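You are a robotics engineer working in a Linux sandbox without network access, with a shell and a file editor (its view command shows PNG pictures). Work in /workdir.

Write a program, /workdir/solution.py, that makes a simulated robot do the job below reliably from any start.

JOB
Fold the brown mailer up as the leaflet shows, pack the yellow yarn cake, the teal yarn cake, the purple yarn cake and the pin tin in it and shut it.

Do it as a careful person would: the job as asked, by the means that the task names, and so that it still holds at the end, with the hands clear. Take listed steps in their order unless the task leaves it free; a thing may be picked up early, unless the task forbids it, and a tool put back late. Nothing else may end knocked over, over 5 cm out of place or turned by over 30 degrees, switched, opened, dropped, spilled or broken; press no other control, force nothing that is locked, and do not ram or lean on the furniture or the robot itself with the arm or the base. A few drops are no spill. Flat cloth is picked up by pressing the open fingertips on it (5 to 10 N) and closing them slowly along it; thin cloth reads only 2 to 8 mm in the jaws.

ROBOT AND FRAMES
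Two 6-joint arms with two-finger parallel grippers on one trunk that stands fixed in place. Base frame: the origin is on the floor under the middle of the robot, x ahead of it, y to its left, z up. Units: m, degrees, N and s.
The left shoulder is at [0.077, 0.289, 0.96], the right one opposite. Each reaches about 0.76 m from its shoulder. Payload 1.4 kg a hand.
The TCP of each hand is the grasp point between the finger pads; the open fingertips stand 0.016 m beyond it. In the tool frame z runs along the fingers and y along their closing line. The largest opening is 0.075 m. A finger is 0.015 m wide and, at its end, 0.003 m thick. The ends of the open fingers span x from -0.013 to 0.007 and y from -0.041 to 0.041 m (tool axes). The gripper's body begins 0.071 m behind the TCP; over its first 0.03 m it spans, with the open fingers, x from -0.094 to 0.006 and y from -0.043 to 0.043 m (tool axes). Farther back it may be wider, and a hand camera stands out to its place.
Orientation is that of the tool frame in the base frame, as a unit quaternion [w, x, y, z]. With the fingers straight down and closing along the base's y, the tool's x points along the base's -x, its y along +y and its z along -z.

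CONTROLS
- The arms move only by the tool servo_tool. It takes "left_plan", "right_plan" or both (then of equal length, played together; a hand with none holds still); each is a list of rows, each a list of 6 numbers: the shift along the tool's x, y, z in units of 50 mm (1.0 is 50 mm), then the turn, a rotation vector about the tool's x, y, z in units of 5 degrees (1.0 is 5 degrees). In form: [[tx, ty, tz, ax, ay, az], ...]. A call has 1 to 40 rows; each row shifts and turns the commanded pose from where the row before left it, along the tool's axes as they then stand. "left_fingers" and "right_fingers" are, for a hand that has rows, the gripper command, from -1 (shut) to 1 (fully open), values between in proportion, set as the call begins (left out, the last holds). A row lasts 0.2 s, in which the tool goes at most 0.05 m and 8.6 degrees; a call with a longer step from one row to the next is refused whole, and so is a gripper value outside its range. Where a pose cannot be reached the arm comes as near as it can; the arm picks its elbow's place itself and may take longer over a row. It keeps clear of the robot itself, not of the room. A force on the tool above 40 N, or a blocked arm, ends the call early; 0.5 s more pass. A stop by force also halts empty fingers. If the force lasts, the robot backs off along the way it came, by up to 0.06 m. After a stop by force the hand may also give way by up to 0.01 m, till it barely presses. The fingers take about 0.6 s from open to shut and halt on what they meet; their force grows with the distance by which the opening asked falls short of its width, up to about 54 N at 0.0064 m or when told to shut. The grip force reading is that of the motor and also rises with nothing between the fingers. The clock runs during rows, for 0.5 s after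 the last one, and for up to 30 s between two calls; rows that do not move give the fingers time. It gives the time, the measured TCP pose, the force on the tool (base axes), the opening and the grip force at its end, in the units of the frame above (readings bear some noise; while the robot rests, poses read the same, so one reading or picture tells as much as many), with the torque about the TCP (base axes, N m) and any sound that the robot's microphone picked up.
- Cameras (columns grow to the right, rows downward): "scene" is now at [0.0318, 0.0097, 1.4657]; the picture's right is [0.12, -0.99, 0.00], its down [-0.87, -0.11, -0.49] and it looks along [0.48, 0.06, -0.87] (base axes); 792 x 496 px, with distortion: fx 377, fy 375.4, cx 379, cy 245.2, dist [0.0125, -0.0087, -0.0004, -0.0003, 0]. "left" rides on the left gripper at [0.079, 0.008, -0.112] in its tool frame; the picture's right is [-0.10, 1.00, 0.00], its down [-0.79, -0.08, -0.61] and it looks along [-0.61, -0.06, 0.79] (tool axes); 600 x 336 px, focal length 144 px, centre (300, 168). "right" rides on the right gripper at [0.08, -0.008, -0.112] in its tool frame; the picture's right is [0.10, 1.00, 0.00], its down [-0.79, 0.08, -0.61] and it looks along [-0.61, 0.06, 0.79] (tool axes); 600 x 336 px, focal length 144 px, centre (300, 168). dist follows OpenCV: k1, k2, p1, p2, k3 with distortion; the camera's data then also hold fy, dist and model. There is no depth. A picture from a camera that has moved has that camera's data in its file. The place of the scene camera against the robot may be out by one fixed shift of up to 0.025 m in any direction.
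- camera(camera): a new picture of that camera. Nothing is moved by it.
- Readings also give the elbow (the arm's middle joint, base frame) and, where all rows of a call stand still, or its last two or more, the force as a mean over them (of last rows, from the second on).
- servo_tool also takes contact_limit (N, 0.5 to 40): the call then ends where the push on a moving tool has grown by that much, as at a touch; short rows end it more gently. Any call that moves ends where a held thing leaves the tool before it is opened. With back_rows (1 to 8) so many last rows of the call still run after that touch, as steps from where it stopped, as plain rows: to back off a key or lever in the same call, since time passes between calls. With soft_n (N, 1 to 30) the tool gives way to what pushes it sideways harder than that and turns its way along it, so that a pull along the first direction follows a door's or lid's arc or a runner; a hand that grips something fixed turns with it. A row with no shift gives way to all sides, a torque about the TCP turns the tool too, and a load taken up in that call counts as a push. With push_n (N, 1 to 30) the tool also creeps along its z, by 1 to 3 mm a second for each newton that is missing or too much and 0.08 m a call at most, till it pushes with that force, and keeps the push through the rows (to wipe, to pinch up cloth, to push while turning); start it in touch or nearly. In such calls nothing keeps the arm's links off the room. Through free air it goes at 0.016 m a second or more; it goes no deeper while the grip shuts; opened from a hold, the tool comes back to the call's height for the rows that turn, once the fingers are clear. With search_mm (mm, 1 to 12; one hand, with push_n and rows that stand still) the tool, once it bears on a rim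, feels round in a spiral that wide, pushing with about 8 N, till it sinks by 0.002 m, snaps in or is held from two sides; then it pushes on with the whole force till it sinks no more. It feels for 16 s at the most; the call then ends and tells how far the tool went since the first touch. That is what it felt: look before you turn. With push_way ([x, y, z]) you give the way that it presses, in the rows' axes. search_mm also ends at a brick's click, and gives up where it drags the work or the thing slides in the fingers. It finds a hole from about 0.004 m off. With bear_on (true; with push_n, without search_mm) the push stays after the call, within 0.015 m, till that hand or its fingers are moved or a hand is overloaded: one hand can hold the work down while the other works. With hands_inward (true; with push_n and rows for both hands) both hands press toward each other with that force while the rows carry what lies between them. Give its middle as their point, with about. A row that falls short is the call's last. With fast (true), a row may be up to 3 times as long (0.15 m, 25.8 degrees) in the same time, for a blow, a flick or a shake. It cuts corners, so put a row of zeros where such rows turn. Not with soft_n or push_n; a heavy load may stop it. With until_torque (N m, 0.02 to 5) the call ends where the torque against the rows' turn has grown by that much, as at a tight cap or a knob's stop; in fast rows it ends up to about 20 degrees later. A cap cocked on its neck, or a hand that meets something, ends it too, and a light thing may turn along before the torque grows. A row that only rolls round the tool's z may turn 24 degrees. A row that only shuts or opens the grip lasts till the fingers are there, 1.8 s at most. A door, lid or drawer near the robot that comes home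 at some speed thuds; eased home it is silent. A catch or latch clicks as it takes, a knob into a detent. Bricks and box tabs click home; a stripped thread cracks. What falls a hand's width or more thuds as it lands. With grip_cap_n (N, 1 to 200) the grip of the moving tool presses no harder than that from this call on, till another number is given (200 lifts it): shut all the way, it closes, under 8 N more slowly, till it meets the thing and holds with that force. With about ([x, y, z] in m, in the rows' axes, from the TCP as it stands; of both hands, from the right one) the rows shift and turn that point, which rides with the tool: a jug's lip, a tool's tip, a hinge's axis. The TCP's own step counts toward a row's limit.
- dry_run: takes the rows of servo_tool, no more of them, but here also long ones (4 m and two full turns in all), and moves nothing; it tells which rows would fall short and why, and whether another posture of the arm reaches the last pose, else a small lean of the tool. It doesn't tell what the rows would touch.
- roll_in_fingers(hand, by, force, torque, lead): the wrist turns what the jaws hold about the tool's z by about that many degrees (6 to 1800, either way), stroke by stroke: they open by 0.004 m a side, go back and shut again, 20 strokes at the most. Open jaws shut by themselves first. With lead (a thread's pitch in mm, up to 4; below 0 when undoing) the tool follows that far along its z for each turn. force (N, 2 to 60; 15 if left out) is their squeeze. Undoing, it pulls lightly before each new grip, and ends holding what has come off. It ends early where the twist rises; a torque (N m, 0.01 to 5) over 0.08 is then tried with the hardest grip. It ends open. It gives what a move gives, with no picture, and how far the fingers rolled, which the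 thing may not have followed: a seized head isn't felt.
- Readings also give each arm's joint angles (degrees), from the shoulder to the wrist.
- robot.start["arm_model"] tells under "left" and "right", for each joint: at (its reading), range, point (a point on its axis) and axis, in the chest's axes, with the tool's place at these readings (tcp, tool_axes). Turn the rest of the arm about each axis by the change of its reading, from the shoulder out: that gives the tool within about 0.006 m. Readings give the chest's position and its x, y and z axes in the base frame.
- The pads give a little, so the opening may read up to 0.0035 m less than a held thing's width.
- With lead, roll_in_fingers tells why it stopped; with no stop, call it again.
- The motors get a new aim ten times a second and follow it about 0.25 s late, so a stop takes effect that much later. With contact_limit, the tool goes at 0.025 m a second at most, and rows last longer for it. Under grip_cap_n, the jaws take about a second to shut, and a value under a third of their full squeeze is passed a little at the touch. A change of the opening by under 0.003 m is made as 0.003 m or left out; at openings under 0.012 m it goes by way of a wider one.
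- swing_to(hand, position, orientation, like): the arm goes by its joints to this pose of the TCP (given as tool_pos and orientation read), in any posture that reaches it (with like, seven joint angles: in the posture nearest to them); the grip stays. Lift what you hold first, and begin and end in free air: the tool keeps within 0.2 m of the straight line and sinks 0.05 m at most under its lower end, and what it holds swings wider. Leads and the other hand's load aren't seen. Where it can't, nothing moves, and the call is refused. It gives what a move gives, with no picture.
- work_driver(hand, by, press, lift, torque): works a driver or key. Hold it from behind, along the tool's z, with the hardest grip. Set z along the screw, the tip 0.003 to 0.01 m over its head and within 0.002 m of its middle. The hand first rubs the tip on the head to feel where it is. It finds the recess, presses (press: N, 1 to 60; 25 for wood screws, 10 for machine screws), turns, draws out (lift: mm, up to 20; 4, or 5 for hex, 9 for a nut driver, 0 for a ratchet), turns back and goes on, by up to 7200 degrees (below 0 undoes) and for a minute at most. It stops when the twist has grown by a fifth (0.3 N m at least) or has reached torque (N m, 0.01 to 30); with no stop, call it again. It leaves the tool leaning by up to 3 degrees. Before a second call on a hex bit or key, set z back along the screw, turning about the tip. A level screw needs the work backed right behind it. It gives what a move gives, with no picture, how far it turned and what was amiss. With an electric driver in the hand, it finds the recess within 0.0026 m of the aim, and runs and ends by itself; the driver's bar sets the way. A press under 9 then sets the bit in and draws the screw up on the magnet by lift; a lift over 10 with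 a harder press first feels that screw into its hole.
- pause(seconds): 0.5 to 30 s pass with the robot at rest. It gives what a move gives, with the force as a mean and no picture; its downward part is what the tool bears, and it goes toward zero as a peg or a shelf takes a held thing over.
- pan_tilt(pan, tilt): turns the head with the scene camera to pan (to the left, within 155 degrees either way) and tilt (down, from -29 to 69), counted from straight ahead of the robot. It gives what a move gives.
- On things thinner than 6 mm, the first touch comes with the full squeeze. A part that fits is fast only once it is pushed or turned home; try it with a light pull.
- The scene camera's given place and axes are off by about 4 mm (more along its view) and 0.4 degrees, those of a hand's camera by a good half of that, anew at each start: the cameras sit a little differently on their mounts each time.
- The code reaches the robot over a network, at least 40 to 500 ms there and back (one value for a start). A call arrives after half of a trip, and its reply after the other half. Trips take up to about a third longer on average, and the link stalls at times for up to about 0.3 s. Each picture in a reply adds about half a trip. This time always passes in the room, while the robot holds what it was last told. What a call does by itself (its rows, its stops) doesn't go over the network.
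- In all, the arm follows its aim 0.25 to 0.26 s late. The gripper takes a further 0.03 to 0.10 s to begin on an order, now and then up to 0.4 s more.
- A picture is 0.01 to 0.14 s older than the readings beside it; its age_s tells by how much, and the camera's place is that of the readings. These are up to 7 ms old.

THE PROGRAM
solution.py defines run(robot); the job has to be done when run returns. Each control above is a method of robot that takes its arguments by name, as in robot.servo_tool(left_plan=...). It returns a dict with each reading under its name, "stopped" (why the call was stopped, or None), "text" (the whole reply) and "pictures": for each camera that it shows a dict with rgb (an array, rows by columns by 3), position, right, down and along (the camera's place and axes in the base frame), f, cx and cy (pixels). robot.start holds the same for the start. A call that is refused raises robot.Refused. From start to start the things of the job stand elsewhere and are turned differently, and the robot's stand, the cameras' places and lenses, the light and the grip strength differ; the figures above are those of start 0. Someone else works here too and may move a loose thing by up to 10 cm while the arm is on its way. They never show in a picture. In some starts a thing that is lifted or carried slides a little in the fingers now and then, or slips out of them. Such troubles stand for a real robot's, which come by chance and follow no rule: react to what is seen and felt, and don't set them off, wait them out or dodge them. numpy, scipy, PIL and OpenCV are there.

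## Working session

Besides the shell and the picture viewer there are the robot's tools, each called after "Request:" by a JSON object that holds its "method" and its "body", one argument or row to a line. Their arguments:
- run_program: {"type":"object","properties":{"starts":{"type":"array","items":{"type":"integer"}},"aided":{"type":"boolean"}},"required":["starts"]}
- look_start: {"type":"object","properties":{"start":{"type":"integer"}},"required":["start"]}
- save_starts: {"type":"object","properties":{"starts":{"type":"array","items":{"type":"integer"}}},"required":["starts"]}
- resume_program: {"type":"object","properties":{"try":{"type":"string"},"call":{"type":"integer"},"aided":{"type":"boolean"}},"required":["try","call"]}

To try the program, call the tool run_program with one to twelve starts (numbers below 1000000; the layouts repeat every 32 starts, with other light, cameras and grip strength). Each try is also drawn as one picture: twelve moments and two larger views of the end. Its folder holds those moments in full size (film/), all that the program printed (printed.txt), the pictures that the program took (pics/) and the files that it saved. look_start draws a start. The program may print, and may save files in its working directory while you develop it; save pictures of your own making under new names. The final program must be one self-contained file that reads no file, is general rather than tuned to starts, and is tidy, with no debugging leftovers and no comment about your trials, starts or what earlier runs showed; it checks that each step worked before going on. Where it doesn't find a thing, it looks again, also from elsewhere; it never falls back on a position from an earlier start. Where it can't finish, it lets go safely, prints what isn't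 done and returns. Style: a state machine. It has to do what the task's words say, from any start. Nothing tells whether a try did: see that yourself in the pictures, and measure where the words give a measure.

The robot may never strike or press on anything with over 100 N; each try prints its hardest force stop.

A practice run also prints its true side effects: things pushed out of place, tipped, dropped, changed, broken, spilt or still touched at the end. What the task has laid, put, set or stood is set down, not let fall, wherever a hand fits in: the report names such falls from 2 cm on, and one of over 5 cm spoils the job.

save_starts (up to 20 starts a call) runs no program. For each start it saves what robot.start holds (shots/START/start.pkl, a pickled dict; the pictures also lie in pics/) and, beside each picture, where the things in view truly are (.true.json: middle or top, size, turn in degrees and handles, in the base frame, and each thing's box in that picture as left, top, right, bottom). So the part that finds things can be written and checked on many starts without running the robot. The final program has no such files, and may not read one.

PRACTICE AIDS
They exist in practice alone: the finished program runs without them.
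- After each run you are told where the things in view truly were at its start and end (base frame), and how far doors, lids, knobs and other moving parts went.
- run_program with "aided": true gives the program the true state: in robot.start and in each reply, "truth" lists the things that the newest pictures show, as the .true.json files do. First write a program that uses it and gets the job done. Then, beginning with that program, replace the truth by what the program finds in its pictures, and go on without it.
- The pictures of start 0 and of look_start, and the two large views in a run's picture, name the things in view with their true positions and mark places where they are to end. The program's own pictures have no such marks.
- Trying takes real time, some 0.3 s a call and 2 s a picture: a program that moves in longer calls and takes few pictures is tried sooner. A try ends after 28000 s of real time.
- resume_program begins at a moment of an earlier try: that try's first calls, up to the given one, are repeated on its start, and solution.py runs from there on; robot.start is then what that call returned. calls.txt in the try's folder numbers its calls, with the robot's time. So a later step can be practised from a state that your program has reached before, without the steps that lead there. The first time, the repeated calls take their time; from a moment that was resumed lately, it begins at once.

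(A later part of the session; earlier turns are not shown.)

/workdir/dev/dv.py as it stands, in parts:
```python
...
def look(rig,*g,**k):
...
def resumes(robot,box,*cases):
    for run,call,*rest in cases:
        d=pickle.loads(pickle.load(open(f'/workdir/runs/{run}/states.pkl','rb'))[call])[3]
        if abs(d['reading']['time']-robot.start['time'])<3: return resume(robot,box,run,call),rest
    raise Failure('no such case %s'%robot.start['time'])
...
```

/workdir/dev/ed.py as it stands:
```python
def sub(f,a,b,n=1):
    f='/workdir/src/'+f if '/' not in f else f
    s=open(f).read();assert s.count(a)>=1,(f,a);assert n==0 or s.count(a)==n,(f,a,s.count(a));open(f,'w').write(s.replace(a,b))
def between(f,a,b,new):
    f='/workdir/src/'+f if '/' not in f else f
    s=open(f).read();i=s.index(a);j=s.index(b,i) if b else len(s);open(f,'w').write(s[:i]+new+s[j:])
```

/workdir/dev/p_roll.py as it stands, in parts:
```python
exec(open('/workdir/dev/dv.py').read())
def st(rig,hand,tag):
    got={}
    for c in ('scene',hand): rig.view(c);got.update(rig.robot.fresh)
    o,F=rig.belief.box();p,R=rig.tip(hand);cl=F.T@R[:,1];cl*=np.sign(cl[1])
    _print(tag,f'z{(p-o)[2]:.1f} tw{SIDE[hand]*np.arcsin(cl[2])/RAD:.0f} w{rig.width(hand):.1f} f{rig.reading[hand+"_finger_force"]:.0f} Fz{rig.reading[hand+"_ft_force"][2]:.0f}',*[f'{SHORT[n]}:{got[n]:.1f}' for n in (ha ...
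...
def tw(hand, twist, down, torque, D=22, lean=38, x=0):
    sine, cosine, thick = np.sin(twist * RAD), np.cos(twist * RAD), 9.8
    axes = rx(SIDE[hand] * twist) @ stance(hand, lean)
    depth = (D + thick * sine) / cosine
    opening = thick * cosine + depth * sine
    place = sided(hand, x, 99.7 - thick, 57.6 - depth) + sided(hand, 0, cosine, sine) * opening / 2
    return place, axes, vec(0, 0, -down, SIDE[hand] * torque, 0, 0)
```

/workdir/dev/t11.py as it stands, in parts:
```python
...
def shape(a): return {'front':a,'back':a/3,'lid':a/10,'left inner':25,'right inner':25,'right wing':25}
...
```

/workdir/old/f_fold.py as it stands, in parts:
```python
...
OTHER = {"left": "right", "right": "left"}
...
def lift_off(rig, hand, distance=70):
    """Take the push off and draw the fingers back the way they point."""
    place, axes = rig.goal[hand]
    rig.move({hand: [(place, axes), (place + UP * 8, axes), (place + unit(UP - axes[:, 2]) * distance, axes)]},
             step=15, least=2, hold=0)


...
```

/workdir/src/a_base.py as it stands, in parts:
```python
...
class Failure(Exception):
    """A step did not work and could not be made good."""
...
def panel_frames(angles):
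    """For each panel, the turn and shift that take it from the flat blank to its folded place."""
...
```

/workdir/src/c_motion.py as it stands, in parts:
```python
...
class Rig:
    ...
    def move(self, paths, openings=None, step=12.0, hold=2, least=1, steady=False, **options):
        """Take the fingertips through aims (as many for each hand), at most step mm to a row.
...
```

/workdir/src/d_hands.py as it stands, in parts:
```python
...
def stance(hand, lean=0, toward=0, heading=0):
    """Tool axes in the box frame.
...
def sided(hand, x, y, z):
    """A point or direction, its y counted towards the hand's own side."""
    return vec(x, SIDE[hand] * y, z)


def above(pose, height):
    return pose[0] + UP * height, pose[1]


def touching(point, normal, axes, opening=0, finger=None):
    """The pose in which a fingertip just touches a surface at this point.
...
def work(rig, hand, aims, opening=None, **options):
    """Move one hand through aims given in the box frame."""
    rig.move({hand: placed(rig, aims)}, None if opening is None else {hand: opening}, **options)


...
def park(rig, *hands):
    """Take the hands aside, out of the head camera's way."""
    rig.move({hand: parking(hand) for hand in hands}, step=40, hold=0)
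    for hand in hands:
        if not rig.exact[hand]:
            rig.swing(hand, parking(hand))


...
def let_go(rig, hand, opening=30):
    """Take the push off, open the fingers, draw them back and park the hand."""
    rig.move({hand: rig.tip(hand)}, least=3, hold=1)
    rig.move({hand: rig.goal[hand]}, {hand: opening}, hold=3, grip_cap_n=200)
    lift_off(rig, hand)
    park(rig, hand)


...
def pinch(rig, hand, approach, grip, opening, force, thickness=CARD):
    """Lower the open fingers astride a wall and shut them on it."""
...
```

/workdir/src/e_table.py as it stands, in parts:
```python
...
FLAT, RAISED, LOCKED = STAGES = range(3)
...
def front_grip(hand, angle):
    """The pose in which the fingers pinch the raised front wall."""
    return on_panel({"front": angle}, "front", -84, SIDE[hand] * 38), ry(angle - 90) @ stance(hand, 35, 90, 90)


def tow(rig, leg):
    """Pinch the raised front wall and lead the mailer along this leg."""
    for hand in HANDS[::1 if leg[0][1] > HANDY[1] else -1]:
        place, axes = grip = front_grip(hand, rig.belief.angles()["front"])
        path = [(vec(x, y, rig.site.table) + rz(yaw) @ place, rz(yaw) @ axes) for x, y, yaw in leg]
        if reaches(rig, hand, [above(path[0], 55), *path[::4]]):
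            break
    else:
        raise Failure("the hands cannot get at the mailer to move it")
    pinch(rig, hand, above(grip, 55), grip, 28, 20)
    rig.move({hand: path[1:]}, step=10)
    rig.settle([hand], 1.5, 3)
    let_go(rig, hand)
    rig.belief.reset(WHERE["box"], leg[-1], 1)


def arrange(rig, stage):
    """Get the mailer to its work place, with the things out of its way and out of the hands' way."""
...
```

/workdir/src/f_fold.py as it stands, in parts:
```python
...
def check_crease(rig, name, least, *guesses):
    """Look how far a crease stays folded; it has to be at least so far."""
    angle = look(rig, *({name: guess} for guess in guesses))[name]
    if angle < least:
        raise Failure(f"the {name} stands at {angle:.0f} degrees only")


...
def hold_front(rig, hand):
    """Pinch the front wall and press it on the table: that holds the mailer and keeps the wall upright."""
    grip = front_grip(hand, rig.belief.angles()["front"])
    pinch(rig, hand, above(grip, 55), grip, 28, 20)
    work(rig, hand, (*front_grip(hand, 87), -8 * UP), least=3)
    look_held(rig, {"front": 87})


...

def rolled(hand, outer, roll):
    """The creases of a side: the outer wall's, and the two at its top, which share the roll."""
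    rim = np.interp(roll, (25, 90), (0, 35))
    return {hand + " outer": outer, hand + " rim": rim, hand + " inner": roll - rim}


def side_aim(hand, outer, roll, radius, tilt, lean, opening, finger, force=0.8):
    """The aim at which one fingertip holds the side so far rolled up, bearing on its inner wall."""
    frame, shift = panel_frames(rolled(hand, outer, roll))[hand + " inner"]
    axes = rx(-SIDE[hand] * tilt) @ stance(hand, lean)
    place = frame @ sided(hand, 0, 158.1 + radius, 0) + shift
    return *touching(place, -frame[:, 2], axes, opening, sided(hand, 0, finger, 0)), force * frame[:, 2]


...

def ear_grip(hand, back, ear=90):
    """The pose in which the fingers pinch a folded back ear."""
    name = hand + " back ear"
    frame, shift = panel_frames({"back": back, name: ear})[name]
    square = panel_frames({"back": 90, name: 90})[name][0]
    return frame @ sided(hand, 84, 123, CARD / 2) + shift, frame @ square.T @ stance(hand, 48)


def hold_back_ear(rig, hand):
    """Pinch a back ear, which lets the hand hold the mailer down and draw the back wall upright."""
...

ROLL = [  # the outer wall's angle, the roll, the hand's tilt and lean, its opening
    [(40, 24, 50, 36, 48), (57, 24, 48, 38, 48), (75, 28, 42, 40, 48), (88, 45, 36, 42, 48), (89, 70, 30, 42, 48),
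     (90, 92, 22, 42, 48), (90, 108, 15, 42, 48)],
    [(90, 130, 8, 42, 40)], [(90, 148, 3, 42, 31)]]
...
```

```bash
cd /workdir; cat >> dev/p_roll.py <<'E'
def sa(hand, outer, rim, inner, radius, tilt, lean, opening, force, x=6, drag=0):
    frame, shift = panel_frames({hand+' outer':outer,hand+' rim':rim,hand+' inner':inner})[hand + " inner"]
    axes = rx(-SIDE[hand] * tilt) @ stance(hand, lean)
    place = frame @ sided(hand, x, 158.1 + radius, 0) + shift
    return *touching(place, -frame[:, 2], axes, opening, sided(hand, 0, -1, 0)), force * frame[:, 2]+drag*frame@sided(hand,0,1,0)
E
cat > solution.py <<'E'
exec(open('/workdir/dev/p_roll.py').read())
@dev
def run(robot,box):
    rig,r=resumes(robot,box,('134_start149',355,0),('134_start159',355,0))
    hand='right';D=38
    hold_front(rig,'left');st(rig,'left','held');let_go(rig,'left');look(rig)
    hold_back_ear(rig,'left');st(rig,'left','ear')
    start = side_aim(hand, 25, 24, 37, 50, 36, 48, -1)[:2]
    work(rig, hand, above(start, 60), 48, step=30)
    work(rig, hand, start, step=15)
    work(rig, hand, [side_aim(hand, outer, roll, 37, tilt, lean, opening, -1, 2 if 40 < roll < 120 else 1) for outer, roll, tilt, lean, opening in ROLL[0][:5]], 48, step=8, hold=1);st(rig,hand,70)
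    work(rig, 'left', (*ear_grip('left', 89), -7 * UP), least=3)
    for rim,inner,r,tilt,opening,force,drag in ((46,46,37,22,48,2.5,0),(55,55,38,15,48,2.5,0.5),(64,66,40,8,42,2.5,1),(71,77,42,3,34,2,1.5),(75,88,44,0,24,1,2),(77,97,45,0,15,0,3)):
        work(rig, hand, sa(hand,90,rim,inner,r,tilt,40,opening,force,drag=drag), opening, step=8,least=2, hold=2);st(rig,hand,rim+inner)
    work(rig, hand, tw(hand, 1, 4, 200,D,40,6), 0, hold=8, grip_cap_n=200);st(rig,hand,'pinch')
    let_go(rig,'left')
    for twist, torque in ((6,1500),(10,2000),(15,2300),(21,2500)):
        work(rig, hand, tw(hand, twist, 13, torque,D,40,6), least=3, hold=1);st(rig,hand,twist)
E
```

```text
(no output)
```

Request:
{"method": "resume_program", "body": {
  "try": "134_start149",
  "call": 355,
  "aided": true
}}

```text
start 149: the program ran to its end; ended at 848 s after 69 calls; force stops 0; side effects: yarn box right side is still touched; yarn box right inner is still touched; picture: runs/139_start149/film.png
truly, at the start (base frame, m): brown mailer middle [0.438, -0.264, 0.721], turned -15.0 degrees; yellow yarn cake middle [0.37, -0.434, 0.734], turned 167.0 degrees; brown mailer inside top [0.439, -0.26, 0.723], turned -15.0 degrees; teal yarn cake middle [0.576, -0.459, 0.734], turned 64.0 degrees; purple yarn cake middle [0.356, 0.023, 0.734], turned -97.0 degrees; pin tin middle [0.33, 0.092, 0.73], turned -118.0 degrees; brown mailer left front ear middle [0.303, -0.309, 0.721], turned to -0.0 degrees (shut 90.0, open 0.0); brown mailer front wall middle [0.417, -0.342, 0.721], turned to 0.0 degrees (shut 90.0, open 0.0); brown mailer left lid wing middle [0.378, -0.081, 0.721], turned to 0.0 degrees (shut 90.0, open 0.0); brown mailer left outer wall middle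 [0.318, -0.231, 0.721], turned to -0.0 degrees (shut 90.0, open 0.0); brown mailer left wall top middle [0.289, -0.224, 0.721], turned to -0.0 degrees (shut 90.0, open 0.0); brown mailer left back ear middle [0.345, -0.157, 0.721], turned to 0.0 degrees (shut 90.0, open 0.0); brown mailer left inner wall middle [0.261, -0.216, 0.721], turned to -0.0 degrees (shut 90.0, open 0.0); brown mailer lid middle [0.48, -0.11, 0.721], turned to -0.0 degrees (shut 90.0, open 0.0); brown mailer tuck flap middle [0.5, -0.038, 0.721], turned to -0.0 degrees (shut 90.0, open 0.0); brown mailer right front ear middle [0.532, -0.372, 0.721], turned to -0.0 degrees (shut 90.0, open 0.0)
truly, at the end (base frame, m): brown mailer middle [0.401, -0.025, 0.728], turned -87.0 degrees; brown mailer inside top [0.405, -0.024, 0.73], turned -87.0 degrees; teal yarn cake middle [0.576, -0.459, 0.734], turned 64.0 degrees; purple yarn cake middle [0.398, 0.351, 0.734], turned -97.0 degrees; pin tin middle [0.323, 0.349, 0.73], turned -118.0 degrees; brown mailer right outer wall middle [0.406, -0.12, 0.761], turned to 90.5 degrees (shut 90.0, open 0.0); brown mailer right inner wall middle [0.406, -0.114, 0.763], turned to 105.7 degrees (shut 90.0, open 0.0); brown mailer right front ear middle [0.373, -0.119, 0.761], turned to 90.0 degrees (shut 90.0, open 0.0); brown mailer right wall top middle [0.406, -0.115, 0.788], turned to 74.6 degrees (shut 90.0, open 0.0); brown mailer right back ear middle [0.436, -0.116, 0.759], turned to 89.9 degrees (shut 90.0, open 0.0); brown mailer right lid wing middle [0.457, -0.12, 0.842], turned to 3.7 degrees (shut 90.0, open 0.0); brown mailer front wall middle [0.345, -0.026, 0.754], turned to 85.6 degrees (shut 90.0, open 0.0); brown mailer back wall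 middle [0.454, -0.02, 0.755], turned to 91.5 degrees (shut 90.0, open 0.0); brown mailer lid middle [0.453, -0.014, 0.833], turned to -1.3 degrees (shut 90.0, open 0.0); brown mailer left front ear middle [0.363, 0.069, 0.749], turned to 91.5 degrees (shut 90.0, open 0.0); brown mailer tuck flap middle [0.452, -0.009, 0.908], turned to 0.1 degrees (shut 90.0, open 0.0)
truly, parts that move: brown mailer left front ear turns from 90 (shut) to 0 (open) degrees: -0 at the start, -0 to 91.5 on the way, 91.5 at the end; brown mailer front wall turns from 90 (shut) to 0 (open) degrees: 0 at the start, 0 to 86.2 on the way, 85.6 at the end; brown mailer left lid wing turns from 90 (shut) to 0 (open) degrees: 0 at the start, 0 to 0 on the way, 0 at the end; brown mailer left outer wall turns from 90 (shut) to 0 (open) degrees: -0 at the start, -0 to 44.5 on the way, 44.4 at the end; brown mailer left wall top turns from 90 (shut) to 0 (open) degrees: -0 at the start, -0 to 1.3 on the way, 1.3 at the end; brown mailer left back ear turns from 90 (shut) to 0 (open) degrees: 0 at the start, 0 to 91.6 on the way, 87.4 at the end; brown mailer left inner wall turns from 90 (shut) to 0 (open) degrees: -0 at the start, -0 to 21.6 on the way, 21.6 at the end; brown mailer lid turns from 90 (shut) to 0 (open) degrees: -0 at the start, -1.3 to -0 on the way, -1.3 at the end
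held z31.9 tw-3 w2.8 f20 Fz8 Lo:44.5 Lr:1.3 Li:21.6 front:86.2 back:68.9 c 0 [393. -20.   0.]
ear z35.1 tw0 w2.4 f24 Fz7 Lo:44.4 Lr:1.3 Li:21.6 front:84.9 back:80.5 c 0 [399. -23.   1.]
70 z63.1 tw-30 w47.9 f0 Fz4 Ro:90.6 Rr:24.3 Ri:44.9 c 0 [398. -22.   0.]
92 z52.5 tw-22 w47.9 f0 Fz3 Ro:90.5 Rr:24.8 Ri:68.1 c 0 [398. -22.   1.]
110 z45.2 tw-16 w47.9 f0 Fz2 Ro:90.4 Rr:24.8 Ri:81.5 c 0 [398. -22.   1.]
130 z31.4 tw-8 w42.0 f0 Fz3 Ro:90.4 Rr:24.8 Ri:107.1 c 0 [398. -22.   1.]
148 z20.1 tw-3 w33.9 f1 Fz4 Ro:88.7 Rr:23.7 Ri:124.9 c 0 [398. -22.   1.]
163 z16.1 tw-0 w23.4 f3 Fz6 Ro:90.4 Rr:25.4 Ri:133.4 c 0 [398. -22.   1.]
174 z12.5 tw-1 w14.3 f5 Fz8 Ro:90.5 Rr:46.8 Ri:125.2 c 0 [399. -22.   1.]
pinch z11.7 tw0 w8.0 f54 Fz-5 Ro:90.6 Rr:56.1 Ri:123.2 c 0 [399. -23.   1.]
6 z12.4 tw5 w9.1 f55 Fz12 Ro:90.5 Rr:59.7 Ri:119.9 front:85.3 back:91.5 c 0 [398. -27.   2.]
10 z15.4 tw8 w10.1 f56 Fz15 Ro:90.5 Rr:61.3 Ri:118.3 front:85.3 back:91.5 c 0 [399. -27.   2.]
15 z17.8 tw13 w12.9 f55 Fz16 Ro:90.5 Rr:69.7 Ri:110.4 front:85.5 back:91.5 c 0 [400. -26.   3.]
21 z19.0 tw19 w17.8 f55 Fz18 Ro:90.5 Rr:74.5 Ri:105.8 front:85.6 back:91.5 c 0 [401. -25.   3.]
END call 424
```

```bash
cd /workdir; cat > solution.py <<'E'
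exec(open('/workdir/dev/p_roll.py').read())
@dev
def run(robot,box):
    rig,r=resumes(robot,box,('134_start149',355,0),('134_start159',355,0))
    hand='right';D=16
    hold_front(rig,'left');let_go(rig,'left');look(rig)
    hold_back_ear(rig,'left')
    start = side_aim(hand, 25, 24, 24, 50, 36, 40, -1)[:2]
    work(rig, hand, above(start, 60), 40, step=30)
    work(rig, hand, start, step=15)
    work(rig, hand, [sa(hand,o,0,24,r,t,38,40,f,0) for o,r,t,f in ((40,22,50,1),(57,20,48,1.5),(75,18,46,2),(89,17,44,3))], step=8, hold=1);st(rig,hand,'up')
    for rim,inner,r,tilt,opening,force,drag in ((20,26,16,40,40,6,1),(45,28,16,32,40,6,1),(65,30,16,24,40,6,1),(85,32,17,15,34,6,1),(88,50,19,8,27,5,1),(82,75,22,3,19,3,2)):
        work(rig, hand, sa(hand,90,rim,inner,r,tilt,40,opening,force,0,drag), opening, step=8,least=3, hold=2);st(rig,hand,rim+inner)
        if rim==65: work(rig, 'left', (*ear_grip('left', 89), -7 * UP), least=3)
    work(rig, hand, tw(hand, 0, 5, 200,D+3), 0, hold=8, grip_cap_n=200);st(rig,hand,'pinch')
    let_go(rig,'left')
    for twist, torque in ((5,800),(10,1200),(16,1400),(23,1600)):
        work(rig, hand, tw(hand, twist, 13, torque,D+3), least=3, hold=1);st(rig,hand,twist)
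E
```

```text
(no output)
```

Request:
{"method": "resume_program", "body": {
  "try": "134_start149",
  "call": 355,
  "aided": true
}}

```text
start 149: the program ran to its end; ended at 846 s after 64 calls; force stops 0; side effects: yarn box right side is still touched; yarn box right inner is still touched; picture: runs/140_start149/film.png
truly, at the start (base frame, m): brown mailer middle [0.438, -0.264, 0.721], turned -15.0 degrees; yellow yarn cake middle [0.37, -0.434, 0.734], turned 167.0 degrees; brown mailer inside top [0.439, -0.26, 0.723], turned -15.0 degrees; teal yarn cake middle [0.576, -0.459, 0.734], turned 64.0 degrees; purple yarn cake middle [0.356, 0.023, 0.734], turned -97.0 degrees; pin tin middle [0.33, 0.092, 0.73], turned -118.0 degrees; brown mailer left front ear middle [0.303, -0.309, 0.721], turned to -0.0 degrees (shut 90.0, open 0.0); brown mailer front wall middle [0.417, -0.342, 0.721], turned to 0.0 degrees (shut 90.0, open 0.0); brown mailer left lid wing middle [0.378, -0.081, 0.721], turned to 0.0 degrees (shut 90.0, open 0.0); brown mailer left outer wall middle [0.318, -0.231, 0.721], turned to -0.0 degrees (shut 90.0, open 0.0); brown mailer left wall top middle [0.289, -0.224, 0.721], turned to -0.0 degrees (shut 90.0, open 0.0); brown mailer left back ear middle [0.345, -0.157, 0.721], turned to 0.0 degrees (shut 90.0, open 0.0); brown mailer left inner wall middle [0.261, -0.216, 0.721], turned to -0.0 degrees (shut 90.0, open 0.0); brown mailer lid middle [0.48, -0.11, 0.721], turned to -0.0 degrees (shut 90.0, open 0.0); brown mailer tuck flap middle [0.5, -0.038, 0.721], turned to -0.0 degrees (shut 90.0, open 0.0); brown mailer right front ear middle [0.532, -0.372, 0.721], turned to -0.0 degrees (shut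 90.0, open 0.0)
truly, at the end (base frame, m): brown mailer middle [0.389, -0.021, 0.721], turned -88.0 degrees; yellow yarn cake middle [0.37, -0.434, 0.734], turned 167.0 degrees; brown mailer inside top [0.393, -0.021, 0.723], turned -88.0 degrees; teal yarn cake middle [0.576, -0.459, 0.734], turned 64.0 degrees; purple yarn cake middle [0.398, 0.351, 0.734], turned -97.0 degrees; pin tin middle [0.323, 0.349, 0.73], turned -118.0 degrees; brown mailer right wall top middle [0.393, -0.115, 0.775], turned to 83.4 degrees (shut 90.0, open 0.0); brown mailer right inner wall middle [0.393, -0.112, 0.749], turned to 97.1 degrees (shut 90.0, open 0.0); brown mailer right outer wall middle [0.393, -0.119, 0.748], turned to 90.5 degrees (shut 90.0, open 0.0); brown mailer right front ear middle [0.36, -0.117, 0.749], turned to 90.0 degrees (shut 90.0, open 0.0); brown mailer right back ear middle [0.426, -0.114, 0.749], turned to 90.0 degrees (shut 90.0, open 0.0); brown mailer right lid wing middle [0.454, -0.124, 0.828], turned to 16.3 degrees (shut 90.0, open 0.0); brown mailer front wall middle [0.333, -0.023, 0.748], turned to 85.0 degrees (shut 90.0, open 0.0); brown mailer back wall middle [0.446, -0.019, 0.748], turned to 83.8 degrees (shut 90.0, open 0.0); brown mailer lid middle [0.455, -0.018, 0.826], turned to -0.2 degrees (shut 90.0, open 0.0); brown mailer tuck flap middle [0.464, -0.018, 0.901], turned to 0.1 degrees (shut 90.0, open 0.0)
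truly, parts that move: brown mailer left front ear turns from 90 (shut) to 0 (open) degrees: -0 at the start, -0 to 91.5 on the way, 91.5 at the end; brown mailer front wall turns from 90 (shut) to 0 (open) degrees: 0 at the start, 0 to 86.8 on the way, 85 at the end; brown mailer left lid wing turns from 90 (shut) to 0 (open) degrees: 0 at the start, 0 to 0 on the way, 0 at the end; brown mailer left outer wall turns from 90 (shut) to 0 (open) degrees: -0 at the start, -0 to 44.5 on the way, 44.2 at the end; brown mailer left wall top turns from 90 (shut) to 0 (open) degrees: -0 at the start, -0 to 1.3 on the way, 1.3 at the end; brown mailer left back ear turns from 90 (shut) to 0 (open) degrees: 0 at the start, 0 to 92.9 on the way, 85 at the end; brown mailer left inner wall turns from 90 (shut) to 0 (open) degrees: -0 at the start, -0 to 21.6 on the way, 21.6 at the end; brown mailer lid turns from 90 (shut) to 0 (open) degrees: -0 at the start, -0.2 to -0 on the way, -0.2 at the end
up z63.4 tw-45 w39.9 f0 Fz-4 Ro:90.3 Rr:2.5 Ri:19.9 c 0 [391. -21.   0.]
46 z59.5 tw-42 w39.9 f0 Fz-1 Ro:90.9 Rr:11.9 Ri:34.5 c 0 [389. -17.  -2.]
73 z54.5 tw-34 w39.9 f1 Fz2 Ro:91.6 Rr:34.2 Ri:40.0 c 0 [389. -17.  -2.]
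95 z47.7 tw-25 w39.9 f1 Fz2 Ro:89.7 Rr:66.3 Ri:40.0 c 0 [389. -17.  -2.]
117 z39.8 tw-14 w34.3 f2 Fz6 Ro:88.1 Rr:95.0 Ri:42.2 c 0 [388. -17.  -1.]
138 z36.5 tw-7 w27.6 f2 Fz5 Ro:88.6 Rr:97.5 Ri:53.9 c 0 [388. -18.  -1.]
157 z33.3 tw-3 w18.9 f1 Fz4 Ro:88.8 Rr:98.0 Ri:59.6 c 0 [388. -21.   0.]
pinch z35.2 tw-2 w15.7 f53 Fz5 Ro:89.6 Rr:90.6 Ri:70.8 c 0 [389. -21.   0.]
5 z31.1 tw2 w15.0 f50 Fz9 Ro:90.8 Rr:82.3 Ri:81.3 front:84.8 back:83.6 c 0 [390. -21.   1.]
10 z30.5 tw6 w16.4 f55 Fz11 Ro:90.8 Rr:81.0 Ri:83.2 front:84.8 back:83.6 c 0 [391. -20.   1.]
16 z30.9 tw15 w13.3 f54 Fz9 Ro:90.5 Rr:78.2 Ri:102.2 front:84.9 back:83.7 c 0 [389. -21.   2.]
23 z30.6 tw21 w15.7 f55 Fz12 Ro:90.5 Rr:83.4 Ri:97.1 front:84.9 back:83.8 c 2 [389. -21.   2.]
END call 419
```

```bash
cd /workdir; cp src/f_fold.py old/f_fold_0125.py; cat > dev/e1.py <<'E'
exec(open('/workdir/dev/ed.py').read())
F='src/f_fold.py'
between(F,'def rolled(hand, outer, roll):','def ear_grip(','''def side_creases(hand, *angles):
    """The angles of a side's three creases: of the outer wall, of the narrow rim and of the inner wall."""
    return {f"{hand} {name}": angle for name, angle in zip(("outer", "rim", "inner"), angles)}


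def side_aim(hand, angles, radius, tilt, lean, opening, finger, force=0):
    """The aim at which the inner (-1) or outer (1) fingertip holds a side at these angles, bearing on its inner wall."""
    frame, shift = panel_frames(side_creases(hand, *angles))[hand + " inner"]
    axes = rx(-SIDE[hand] * tilt) @ stance(hand, lean)
    place = frame @ sided(hand, 0, 158.1 + radius, 0) + shift
    push = force * frame @ sided(hand, 0, 0.2 * (finger < 0), 1)
    return *touching(place, -frame[:, 2], axes, opening, sided(hand, 0, finger, 0)), push


def raise_side(rig, hand, most):
    """Scoop a side up until its outer wall stands; it sinks back about half way."""
    def under(y, z):
        return touching(sided(hand, 0, y, z), UP, rx(-SIDE[hand] * 62) @ stance(hand, 18), 60, -UP)

    rising = ((10, 0, 22), 18), ((25, 2, 26), 18), ((45, 6, 30), 20), ((68, 11, 35), 24), ((most, 17, 39), 28)
    sinking = (68, 11, 35), (50, 7, 31), (30, 3, 27)
    hold_front(rig, OTHER[hand])
    work(rig, hand, under(228, 40), 60, step=30)
    work(rig, hand, under(222, 1.5), step=10)
    work(rig, hand, under(190, 1.5), step=6)
    work(rig, hand, [side_aim(hand, angles, 30, 62, lean, 60, 1, 0.8) for angles, lean in rising], step=8, hold=20)
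    work(rig, hand, [side_aim(hand, angles, 30, 62, 28, 60, 1) for angles in sinking], step=10)
    lift_off(rig, hand)
    park(rig, hand)
    let_go(rig, OTHER[hand])
    rig.shape[hand + " inner"] = 20
    check_crease(rig, hand + " outer", 32, 47, 20, 0)


''')
s=open(F).read();i=s.index('ROLL = [')
open(F,'w').write(s[:i]+'''ROLL = [  # the three creases' angles, the fingertip's distance from the rim, the hand's tilt, its opening and its push
    ((90, 20, 26), 16, 40, 40, 6), ((90, 45, 28), 16, 32, 40, 6), ((90, 65, 30), 16, 24, 40, 6),
    ((90, 85, 32), 17, 15, 34, 6), ((90, 88, 50), 19, 8, 27, 5), ((90, 82, 75), 22, 3, 19, 3)]
TWISTS = (10, 1000), (17, 1400), (24, 1700), (32, 1900)  # the pinch's turn, and its torque (N mm)


def roll_over(rig, hand, first):
    """Push a side's outer wall upright and roll its inner wall over the ears.

    The fingertip bears close to the rim, so that the rim's crease gives before the inner wall's does.
    """
    if rig.shape.get(hand + " rim", 0) + rig.shape[hand + " inner"] < 60:
        stages = ((25, 24, 0), (40, 22, 1), (57, 20, 1.5), (75, 18, 2), (89, 17, 3))
        aims = [side_aim(hand, (outer, 0, 24), radius, 52 - outer / 11, 38, 40, -1, force) for outer, radius, force in stages]
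    else:
        aims = [side_aim(hand, (outer, 0, 0), -16, 40, 38, 40, 1, outer / 30) for outer in (15, 45, 70, 90)]
    work(rig, hand, above(aims[0], 60), 40, step=30, grip_cap_n=200)
    work(rig, hand, aims[0][:2], step=15)
    work(rig, hand, aims[1:], step=8, hold=1)
    for angles, radius, tilt, opening, force in ROLL[2 * (len(aims) < 5):]:
        work(rig, hand, side_aim(hand, angles, radius, tilt, 40, opening, -1, force), opening, step=8, least=3)
        if first and angles[1] == 65:
            work(rig, OTHER[hand], (*ear_grip(OTHER[hand], 86), -7 * UP), least=3)


def twist_aim(hand, twist, down=0, torque=0):
    """The aim of a pinch on the doubled side wall that is turned inwards by this angle.

    The outer pad bears on the wall's top while the inner fingertip drags the inner wall down.
    """
    sine, cosine, thick = np.sin(twist * RAD), np.cos(twist * RAD), 9.8
    axes = rx(SIDE[hand] * twist) @ stance(hand, 38)
    depth = (19 + thick * sine) / cosine
    opening = thick * cosine + depth * sine
    place = sided(hand, 0, 99.7 - thick, 57.6 - depth) + sided(hand, 0, cosine, sine) * opening / 2
    return place, axes, vec(0, 0, -down, SIDE[hand] * torque, 0, 0)


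def roll_side(rig, hand, first):
    """Roll an inner wall over, pinch the doubled wall and twist it till the tabs click into the floor.

    One more grip and twist then drives them all the way in.
    """
    (hold_back_ear if first else hold_side)(rig, OTHER[hand])
    if rig.shape[hand + " outer"] < 78:
        roll_over(rig, hand, first)
    else:
        work(rig, hand, [above(twist_aim(hand, 0), 60), twist_aim(hand, 0)], 24, step=20, grip_cap_n=200)
    for grip in range(4):
        last = rig.clicks > 0 and grip > 0
        work(rig, hand, twist_aim(hand, 0, 5, 200), 0, hold=8, grip_cap_n=200)
        if not grip:
            let_go(rig, OTHER[hand])
        work(rig, hand, [twist_aim(hand, twist, 13, torque) for twist, torque in TWISTS], least=3, hold=15)
        work(rig, hand, twist_aim(hand, 28, 5, 500), 0, least=4, hold=3, grip_cap_n=15)
        work(rig, hand, twist_aim(hand, 22), 28, least=3, hold=1)
        work(rig, hand, twist_aim(hand, 0), 22, least=4)
        if last:
            break
    work(rig, hand, twist_aim(hand, 0), 34, hold=1, grip_cap_n=200)
    lift_off(rig, hand)
    park(rig, hand)
    square = {"front", "back", *(f"{hand} {name}" for name in ("front ear", "back ear", "outer", "rim", "inner"))}
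    guesses = side_creases(hand, 90, 90, 90), side_creases(hand, 52, 48, 60), side_creases(hand, 48, 0, 24)
    angles = look(rig, {**dict.fromkeys(square - rig.locked, 90), **guesses[0]}, *guesses[1:], spread=6)
    if not rig.clicks or angles[hand + " outer"] < 78:
        raise Failure(f"the tabs of the {hand} wall did not click into the floor")
    rig.locked, rig.clicks = rig.locked | square, 0
''')
sub(F,'''    guesses = side_creases(hand, 90, 90, 90), side_creases(hand, 52, 48, 60), side_creases(hand, 48, 0, 24)
    angles = look(rig, {**dict.fromkeys(square - rig.locked, 90), **guesses[0]}, *guesses[1:], spread=6)
''','''    sprung = side_creases(hand, 52, 48, 60), side_creases(hand, 48, 0, 24)
    angles = look(rig, dict.fromkeys(square - rig.locked, 90), *sprung, spread=6)
''')
T='src/e_table.py'
sub(T,'''        place, axes = grip = front_grip(hand, rig.belief.angles()["front"])
''','''        place, axes = front_grip(hand, 87)
''')
sub(T,'''    pinch(rig, hand, above(grip, 55), grip, 28, 20)
    rig.move({hand: path[1:]}, step=10)''','''    grip = front_grip(hand, rig.belief.angles()["front"])
    pinch(rig, hand, above(grip, 55), grip, 28, 20)
    rig.move({hand: path}, step=10)''')
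E
python3 dev/e1.py; grep -n "rolled" src/*.py; cat > solution.py <<'E'
exec(open('/workdir/dev/p_roll.py').read())
def brief(rig,hand,f):
    _w=work
    def w(rig_,h,*a,**k):
        _w(rig_,h,*a,**k)
        if h==hand and rig.tip(h)[0][2]<800: st(rig,hand,'')
    globals()['work']=w
    try: f()
    finally: globals()['work']=_w
@dev
def run(robot,box):
    rig,r=resumes(robot,box,('134_start149',355,0),('134_start159',355,0))
    brief(rig,'right',lambda:roll_side(rig,'right',True))
    arrange(rig,LOCKED)
    brief(rig,'left',lambda:roll_side(rig,'left',False))
E
sed -i 's/^def st(rig,hand,tag):/def st(rig,hand,tag,_print=log):/' dev/p_roll.py
```

```text
(no output)
```

Request:
{"method": "resume_program", "body": {
  "try": "134_start149",
  "call": 355,
  "aided": true
}}

```text
start 149: the program ran to its end; ended at 885 s after 104 calls; force stops 0; side effects: none; picture: runs/141_start149/film.png
truly, at the start (base frame, m): brown mailer middle [0.438, -0.264, 0.721], turned -15.0 degrees; yellow yarn cake middle [0.37, -0.434, 0.734], turned 167.0 degrees; brown mailer inside top [0.439, -0.26, 0.723], turned -15.0 degrees; teal yarn cake middle [0.576, -0.459, 0.734], turned 64.0 degrees; purple yarn cake middle [0.356, 0.023, 0.734], turned -97.0 degrees; pin tin middle [0.33, 0.092, 0.73], turned -118.0 degrees; brown mailer left front ear middle [0.303, -0.309, 0.721], turned to -0.0 degrees (shut 90.0, open 0.0); brown mailer front wall middle [0.417, -0.342, 0.721], turned to 0.0 degrees (shut 90.0, open 0.0); brown mailer left lid wing middle [0.378, -0.081, 0.721], turned to 0.0 degrees (shut 90.0, open 0.0); brown mailer left outer wall middle [0.318, -0.231, 0.721], turned to -0.0 degrees (shut 90.0, open 0.0); brown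 mailer left wall top middle [0.289, -0.224, 0.721], turned to -0.0 degrees (shut 90.0, open 0.0); brown mailer left back ear middle [0.345, -0.157, 0.721], turned to 0.0 degrees (shut 90.0, open 0.0); brown mailer left inner wall middle [0.261, -0.216, 0.721], turned to -0.0 degrees (shut 90.0, open 0.0); brown mailer lid middle [0.48, -0.11, 0.721], turned to -0.0 degrees (shut 90.0, open 0.0); brown mailer tuck flap middle [0.5, -0.038, 0.721], turned to -0.0 degrees (shut 90.0, open 0.0); brown mailer right front ear middle [0.532, -0.372, 0.721], turned to -0.0 degrees (shut 90.0, open 0.0)
truly, at the end (base frame, m): brown mailer middle [0.39, -0.01, 0.721], turned -89.0 degrees; yellow yarn cake middle [0.37, -0.434, 0.734], turned 167.0 degrees; brown mailer inside top [0.394, -0.01, 0.723], turned -89.0 degrees; teal yarn cake middle [0.576, -0.459, 0.734], turned 64.0 degrees; purple yarn cake middle [0.398, 0.351, 0.734], turned -97.0 degrees; pin tin middle [0.323, 0.349, 0.73], turned -118.0 degrees; brown mailer left inner wall middle [0.388, 0.144, 0.784], turned to 21.3 degrees (shut 90.0, open 0.0); brown mailer right wall top middle [0.392, -0.141, 0.767], turned to 34.5 degrees (shut 90.0, open 0.0); brown mailer right inner wall middle [0.391, -0.116, 0.779], turned to 73.8 degrees (shut 90.0, open 0.0); brown mailer left wall top middle [0.389, 0.13, 0.759], turned to 1.0 degrees (shut 90.0, open 0.0); brown mailer right lid wing middle [0.462, -0.115, 0.827], turned to 14.7 degrees (shut 90.0, open 0.0); brown mailer right outer wall middle [0.391, -0.125, 0.743], turned to 52.9 degrees (shut 90.0, open 0.0); brown mailer right front ear middle [0.357, -0.106, 0.75], turned to 89.6 degrees (shut 90.0, open 0.0); brown mailer left lid wing middle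 [0.465, 0.097, 0.826], turned to 0.0 degrees (shut 90.0, open 0.0); brown mailer left outer wall middle [0.389, 0.108, 0.739], turned to 41.3 degrees (shut 90.0, open 0.0); brown mailer right back ear middle [0.427, -0.108, 0.751], turned to 82.1 degrees (shut 90.0, open 0.0)
truly, parts that move: brown mailer left front ear turns from 90 (shut) to 0 (open) degrees: -0 at the start, -0 to 91.5 on the way, 91.2 at the end; brown mailer front wall turns from 90 (shut) to 0 (open) degrees: 0 at the start, 0 to 81.6 on the way, 81.6 at the end; brown mailer left lid wing turns from 90 (shut) to 0 (open) degrees: 0 at the start, 0 to 0 on the way, 0 at the end; brown mailer left outer wall turns from 90 (shut) to 0 (open) degrees: -0 at the start, -0 to 44.5 on the way, 41.3 at the end; brown mailer left wall top turns from 90 (shut) to 0 (open) degrees: -0 at the start, -0 to 1.3 on the way, 1 at the end; brown mailer left back ear turns from 90 (shut) to 0 (open) degrees: 0 at the start, 0 to 92.2 on the way, 85.3 at the end; brown mailer left inner wall turns from 90 (shut) to 0 (open) degrees: -0 at the start, -0 to 21.6 on the way, 21.3 at the end; brown mailer lid turns from 90 (shut) to 0 (open) degrees: -0 at the start, -0.3 to -0 on the way, -0.3 at the end
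FAILURE the tabs of the right wall did not click into the floor
END call 459
```

```bash
cd /workdir; cut -c1-150 runs/141_start149/log.txt
```

```text
  [363] box[391. -19.   1.] e[-2.9 -1.9  0.4] front:76/76 back:80/78 lid:-0/3 tuck:0/-3 Lo:44/47 Li:22/18 Lfe:92/90 Lbe:88/90 Ro:?/52 Ri:?/18 Rfe:?/90
 z28.1 tw-50 w39.9 f0 Fz2 Ro:49.0 Rr:1.3 Ri:19.2 back:80.3 c 0 [391. -19.   1.]
 z66.3 tw-45 w39.9 f0 Fz-3 Ro:90.4 Rr:3.7 Ri:22.1 c 0 [389. -18.   0.]
 z61.4 tw-42 w39.9 f0 Fz-1 Ro:92.5 Rr:11.1 Ri:34.6 c 0 [386. -15.  -2.]
 z56.1 tw-34 w39.9 f0 Fz1 Ro:92.8 Rr:29.2 Ri:42.0 c 0 [386. -15.  -2.]
 z47.4 tw-25 w39.9 f1 Fz1 Ro:87.5 Rr:65.7 Ri:42.0 c 0 [386. -15.  -2.]
 z43.0 tw-15 w34.3 f2 Fz8 Ro:90.2 Rr:59.8 Ri:69.1 c 0 [385. -15.  -1.]
 z38.9 tw-8 w27.6 f2 Fz4 Ro:87.9 Rr:57.1 Ri:86.2 c 0 [385. -15.  -1.]
 z37.9 tw-3 w19.2 f4 Fz6 Ro:88.7 Rr:52.7 Ri:100.1 c 0 [387. -18.   1.]
 z36.8 tw-0 w8.4 f53 Fz2 Ro:90.6 Rr:53.6 Ri:123.9 c 0 [387. -18.   1.]
 z35.8 tw32 w16.4 f55 Fz14 Ro:90.5 Rr:59.2 Ri:120.2 front:81.2 back:89.5 c 0 [385. -19.   2.]
 z40.4 tw31 w16.8 f12 Fz5 Ro:90.5 Rr:59.6 Ri:119.8 front:81.3 back:89.4 c 0 [382. -33.   2.]
 z37.2 tw22 w28.0 f1 Fz-2 Ro:89.3 Rr:49.4 Ri:110.9 front:81.3 back:79.9 c 0 [386. -26.   3.]
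 z40.0 tw0 w22.4 f2 Fz-2 Ro:88.2 Rr:46.4 Ri:102.9 front:81.3 back:79.8 c 0 [387. -24.   2.]
 z36.9 tw0 w8.0 f55 Fz4 Ro:90.6 Rr:56.3 Ri:122.7 front:81.3 back:80.3 c 0 [385. -21.   2.]
 z35.8 tw33 w16.8 f55 Fz14 Ro:90.5 Rr:59.0 Ri:120.5 front:81.4 back:81.1 c 0 [386. -21.   3.]
 z40.4 tw32 w16.8 f13 Fz4 Ro:90.5 Rr:59.6 Ri:119.9 front:81.5 back:81.3 c 0 [382. -35.   3.]
 z37.1 tw22 w28.0 f0 Fz-1 Ro:89.3 Rr:49.1 Ri:110.9 front:81.5 back:80.0 c 0 [387. -27.   3.]
 z39.8 tw-0 w20.3 f2 Fz-2 Ro:88.6 Rr:46.9 Ri:105.6 front:81.5 back:79.8 c 0 [388. -24.   3.]
 z37.9 tw-0 w8.0 f55 Fz6 Ro:90.6 Rr:56.1 Ri:122.8 front:81.5 back:80.3 c 0 [389. -20.   2.]
 z36.0 tw32 w16.4 f56 Fz14 Ro:90.5 Rr:59.1 Ri:120.4 front:81.5 back:81.1 c 0 [389. -20.   2.]
 z40.2 tw31 w16.8 f15 Fz6 Ro:90.5 Rr:59.7 Ri:119.8 front:81.5 back:81.2 c 0 [385. -32.   2.]
 z36.8 tw22 w28.0 f1 Fz-2 Ro:89.3 Rr:49.3 Ri:111.2 front:81.5 back:80.3 c 0 [389. -26.   3.]
 z40.2 tw-0 w19.9 f1 Fz-2 Ro:88.7 Rr:47.2 Ri:105.7 front:81.5 back:79.6 c 0 [390. -23.   2.]
 z38.1 tw-0 w8.0 f55 Fz7 Ro:90.6 Rr:55.9 Ri:122.9 front:81.6 back:80.3 c 0 [389. -20.   2.]
 z36.6 tw33 w16.1 f55 Fz14 Ro:90.5 Rr:59.0 Ri:120.5 front:81.6 back:81.1 c 0 [389. -20.   2.]
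 z40.9 tw31 w16.1 f15 Fz5 Ro:90.5 Rr:59.5 Ri:120.0 front:81.6 back:81.3 c 0 [386. -30.   3.]
 z37.1 tw22 w28.3 f1 Fz-2 Ro:89.2 Rr:49.1 Ri:110.4 front:81.6 back:80.5 c 0 [390. -27.   3.]
 z39.3 tw0 w20.3 f1 Fz-1 Ro:88.6 Rr:47.7 Ri:105.4 front:81.6 back:79.7 c 0 [391. -24.   3.]
 z39.9 tw-1 w34.3 f0 Fz1 Ro:86.0 Rr:43.7 Ri:92.1 front:81.6 back:79.6 c 0 [391. -24.   3.]
  [459] box[390. -10.   1.] e[-1.  -2.6 -0.1] Lo:41/42 Ro:53/52 Rr:34/50 Ri:74/57 Rfe:90/90 Rbe:82/84 Rw:15/17 back:?/75 Lbe:?/84
FAILURE the tabs of the right wall did not click into the floor
END call 459
```

```bash
cd /workdir; cat > dev/e2.py <<'E'
exec(open('/workdir/dev/ed.py').read())
F='src/f_fold.py'
between(F,'ROLL = [','    square = {"front"','''# The ways of rolling a side over: the angles of its three creases, the fingertip's distance from the rim, the
# hand's tilt, its opening, the finger that bears and its push.
FIRST_ROLL = [((25, 0, 24), 24, 50, 40, -1, 0), ((40, 0, 24), 22, 50, 40, -1, 1), ((57, 0, 24), 20, 48, 40, -1, 1.5),
              ((75, 0, 24), 18, 46, 40, -1, 2), ((89, 0, 24), 17, 44, 40, -1, 3), ((90, 20, 26), 16, 40, 40, -1, 6),
              ((90, 45, 28), 16, 32, 40, -1, 6), ((90, 65, 30), 16, 24, 40, -1, 6), ((90, 85, 32), 16, 15, 34, -1, 6),
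              ((90, 88, 50), 19, 8, 27, -1, 5), ((90, 82, 75), 22, 3, 19, -1, 3)]
SECOND_ROLL = [((15, 0, 0), -16, 45, 40, 1, 0), ((45, 0, 0), -16, 45, 40, 1, 1), ((70, 0, 0), -14, 40, 34, 1, 2),
               ((90, 0, 0), -8, 30, 28, 1, 3), ((90, 55, 60), 9, 18, 22, -1, 6), ((90, 85, 60), 9, 10, 19, -1, 13),
               ((90, 82, 75), 22, 3, 19, -1, 3)]
TWISTS = (10, 60), (17, 72), (24, 80), (32, 84)  # the pinch's turn, and the force of the couple that turns it


def roll_over(rig, hand, first):
    """Push a side's outer wall upright and roll its inner wall over the ears.

    The fingertip bears close to the rim, so that the rim's crease gives before the inner wall's does.
    """
    stages = FIRST_ROLL if rig.shape.get(hand + " rim", 0) + rig.shape[hand + " inner"] < 60 else SECOND_ROLL
    aims = [side_aim(hand, angles, radius, tilt, 40, *rest) for angles, radius, tilt, *rest in stages]
    work(rig, hand, above(aims[0], 60), 40, step=30, grip_cap_n=200)
    work(rig, hand, aims[0], step=15)
    for aim, (angles, _, _, opening, *_) in zip(aims[1:], stages[1:]):
        work(rig, hand, aim, opening, step=8, least=3 if angles[1] else 1, hold=2 * bool(angles[1]))
        if first and 50 < angles[1] < 70:
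            work(rig, OTHER[hand], (*ear_grip(OTHER[hand], 87), -7 * UP), least=3)


def twist_aim(hand, reach, twist, down=0, couple=0):
    """The aim of a pinch that reaches so far down the doubled side wall and is turned inwards by this angle.

    The outer pad bears on the wall's top while the inner fingertip drags the inner wall down.
    """
    sine, cosine, thick = np.sin(twist * RAD), np.cos(twist * RAD), 9.8
    axes = rx(SIDE[hand] * twist) @ stance(hand, 38)
    depth = (reach + thick * sine) / cosine
    opening = thick * cosine + depth * sine
    place = sided(hand, 0, 99.7 - thick, 57.6 - depth) + sided(hand, 0, cosine, sine) * opening / 2
    return place, axes, vec(0, 0, -down, SIDE[hand] * couple * min(reach, 28), 0, 0)


def roll_side(rig, hand, first):
    """Roll an inner wall over, pinch the doubled wall and twist it till the tabs click into the floor.

    If they do not, a deeper grip follows; once they have, one more grip drives them all the way in.
    """
    (hold_back_ear if first else hold_side)(rig, OTHER[hand])
    if rig.shape[hand + " outer"] < 78:
        roll_over(rig, hand, first)
    else:
        work(rig, hand, [above(twist_aim(hand, 22, 0), 60), twist_aim(hand, 22, 0)], 24, step=20, grip_cap_n=200)
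    for grip in range(3):
        seated = grip > 0 and rig.clicks > 0
        reach = 35 if grip and not seated else 22
        if grip:
            work(rig, hand, twist_aim(hand, reach, 0, 2), 20, least=4)
        work(rig, hand, twist_aim(hand, reach, 0, 5, 10), 0, hold=8, grip_cap_n=200)
        if not grip:
            let_go(rig, OTHER[hand])
        work(rig, hand, [twist_aim(hand, reach, twist, 13, couple) for twist, couple in TWISTS], least=3, hold=15)
        work(rig, hand, twist_aim(hand, reach, 26, 6, 27), 0, least=4, hold=3, grip_cap_n=15)
        work(rig, hand, twist_aim(hand, reach, 20, 1), 30, least=3, hold=1)
        if seated or grip and not rig.clicks:
            break
    work(rig, hand, twist_aim(hand, 22, 0), 34, least=3, hold=1, grip_cap_n=200)
    lift_off(rig, hand)
    park(rig, hand)
''')
sub(F,'side_creases(hand, 52, 48, 60)','side_creases(hand, 52, 40, 68)')
E
python3 dev/e2.py; cat >> dev/p_roll.py <<'E'
def brief(rig,hand,f,least=0):
    _w=work
    def w(rig_,h,*a,**k):
        _w(rig_,h,*a,**k)
        if h==hand and rig.tip(h)[0][2]<800 and k.get('hold',2)>=least: st(rig,hand,'')
    globals()['work']=w
    try: f()
    finally: globals()['work']=_w
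E
cat > solution.py <<'E'
exec(open('/workdir/dev/p_roll.py').read())
@dev
def run(robot,box):
    rig,r=resumes(robot,box,('141_start149',459,0),('134_start159',355,0))
    brief(rig,'right',lambda:roll_side(rig,'right',True))
    arrange(rig,LOCKED)
    brief(rig,'left',lambda:roll_side(rig,'left',False),2)
E
```

```text
(no output)
```

Request:
{"method": "resume_program", "body": {
  "try": "141_start149",
  "call": 459,
  "aided": true
}}

```text
start 149: the program ran to its end; ended at 958 s after 66 calls; force stops 0; side effects: none; picture: runs/142_start149/film.png
truly, at the start (base frame, m): brown mailer middle [0.438, -0.264, 0.721], turned -15.0 degrees; yellow yarn cake middle [0.37, -0.434, 0.734], turned 167.0 degrees; brown mailer inside top [0.439, -0.26, 0.723], turned -15.0 degrees; teal yarn cake middle [0.576, -0.459, 0.734], turned 64.0 degrees; purple yarn cake middle [0.356, 0.023, 0.734], turned -97.0 degrees; pin tin middle [0.33, 0.092, 0.73], turned -118.0 degrees; brown mailer left front ear middle [0.303, -0.309, 0.721], turned to -0.0 degrees (shut 90.0, open 0.0); brown mailer front wall middle [0.417, -0.342, 0.721], turned to 0.0 degrees (shut 90.0, open 0.0); brown mailer left lid wing middle [0.378, -0.081, 0.721], turned to 0.0 degrees (shut 90.0, open 0.0); brown mailer left outer wall middle [0.318, -0.231, 0.721], turned to -0.0 degrees (shut 90.0, open 0.0); brown mailer left wall top middle [0.289, -0.224, 0.721], turned to -0.0 degrees (shut 90.0, open 0.0); brown mailer left back ear middle [0.345, -0.157, 0.721], turned to 0.0 degrees (shut 90.0, open 0.0); brown mailer left inner wall middle [0.261, -0.216, 0.721], turned to -0.0 degrees (shut 90.0, open 0.0); brown mailer lid middle [0.48, -0.11,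 0.721], turned to -0.0 degrees (shut 90.0, open 0.0); brown mailer tuck flap middle [0.5, -0.038, 0.721], turned to -0.0 degrees (shut 90.0, open 0.0); brown mailer right front ear middle [0.532, -0.372, 0.721], turned to -0.0 degrees (shut 90.0, open 0.0)
truly, at the end (base frame, m): brown mailer middle [0.386, -0.003, 0.721], turned -89.0 degrees; yellow yarn cake middle [0.37, -0.434, 0.734], turned 167.0 degrees; brown mailer inside top [0.39, -0.003, 0.723], turned -89.0 degrees; teal yarn cake middle [0.576, -0.459, 0.734], turned 64.0 degrees; purple yarn cake middle [0.398, 0.351, 0.734], turned -97.0 degrees; pin tin middle [0.323, 0.349, 0.73], turned -118.0 degrees; brown mailer left inner wall middle [0.384, 0.152, 0.784], turned to 21.2 degrees (shut 90.0, open 0.0); brown mailer right wall top middle [0.387, -0.133, 0.767], turned to 40.7 degrees (shut 90.0, open 0.0); brown mailer left wall top middle [0.384, 0.138, 0.759], turned to 0.9 degrees (shut 90.0, open 0.0); brown mailer right inner wall middle [0.387, -0.107, 0.776], turned to 75.5 degrees (shut 90.0, open 0.0); brown mailer right lid wing middle [0.461, -0.108, 0.826], turned to 17.1 degrees (shut 90.0, open 0.0); brown mailer right outer wall middle [0.387, -0.117, 0.743], turned to 53.0 degrees (shut 90.0, open 0.0); brown mailer left lid wing middle [0.464, 0.104, 0.825], turned to 0.0 degrees (shut 90.0, open 0.0); brown mailer right front ear middle [0.354, -0.099, 0.749], turned to 89.6 degrees (shut 90.0, open 0.0); brown mailer left outer wall middle [0.385, 0.115, 0.739], turned to 41.0 degrees (shut 90.0, open 0.0); brown mailer left front ear middle [0.352, 0.091, 0.749], turned to 91.0 degrees (shut 90.0, open 0.0)
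truly, parts that move: brown mailer left front ear turns from 90 (shut) to 0 (open) degrees: -0 at the start, -0 to 91.5 on the way, 91 at the end; brown mailer front wall turns from 90 (shut) to 0 (open) degrees: 0 at the start, 0 to 85.2 on the way, 84.8 at the end; brown mailer left lid wing turns from 90 (shut) to 0 (open) degrees: 0 at the start, 0 to 0 on the way, 0 at the end; brown mailer left outer wall turns from 90 (shut) to 0 (open) degrees: -0 at the start, -0 to 44.5 on the way, 41 at the end; brown mailer left wall top turns from 90 (shut) to 0 (open) degrees: -0 at the start, -0 to 1.3 on the way, 0.9 at the end; brown mailer left back ear turns from 90 (shut) to 0 (open) degrees: 0 at the start, 0 to 93.2 on the way, 85 at the end; brown mailer left inner wall turns from 90 (shut) to 0 (open) degrees: -0 at the start, -0 to 21.6 on the way, 21.2 at the end; brown mailer lid turns from 90 (shut) to 0 (open) degrees: -0 at the start, -7.1 to -0 on the way, -3.3 at the end
FAILURE the tabs of the right wall did not click into the floor
END call 525
```

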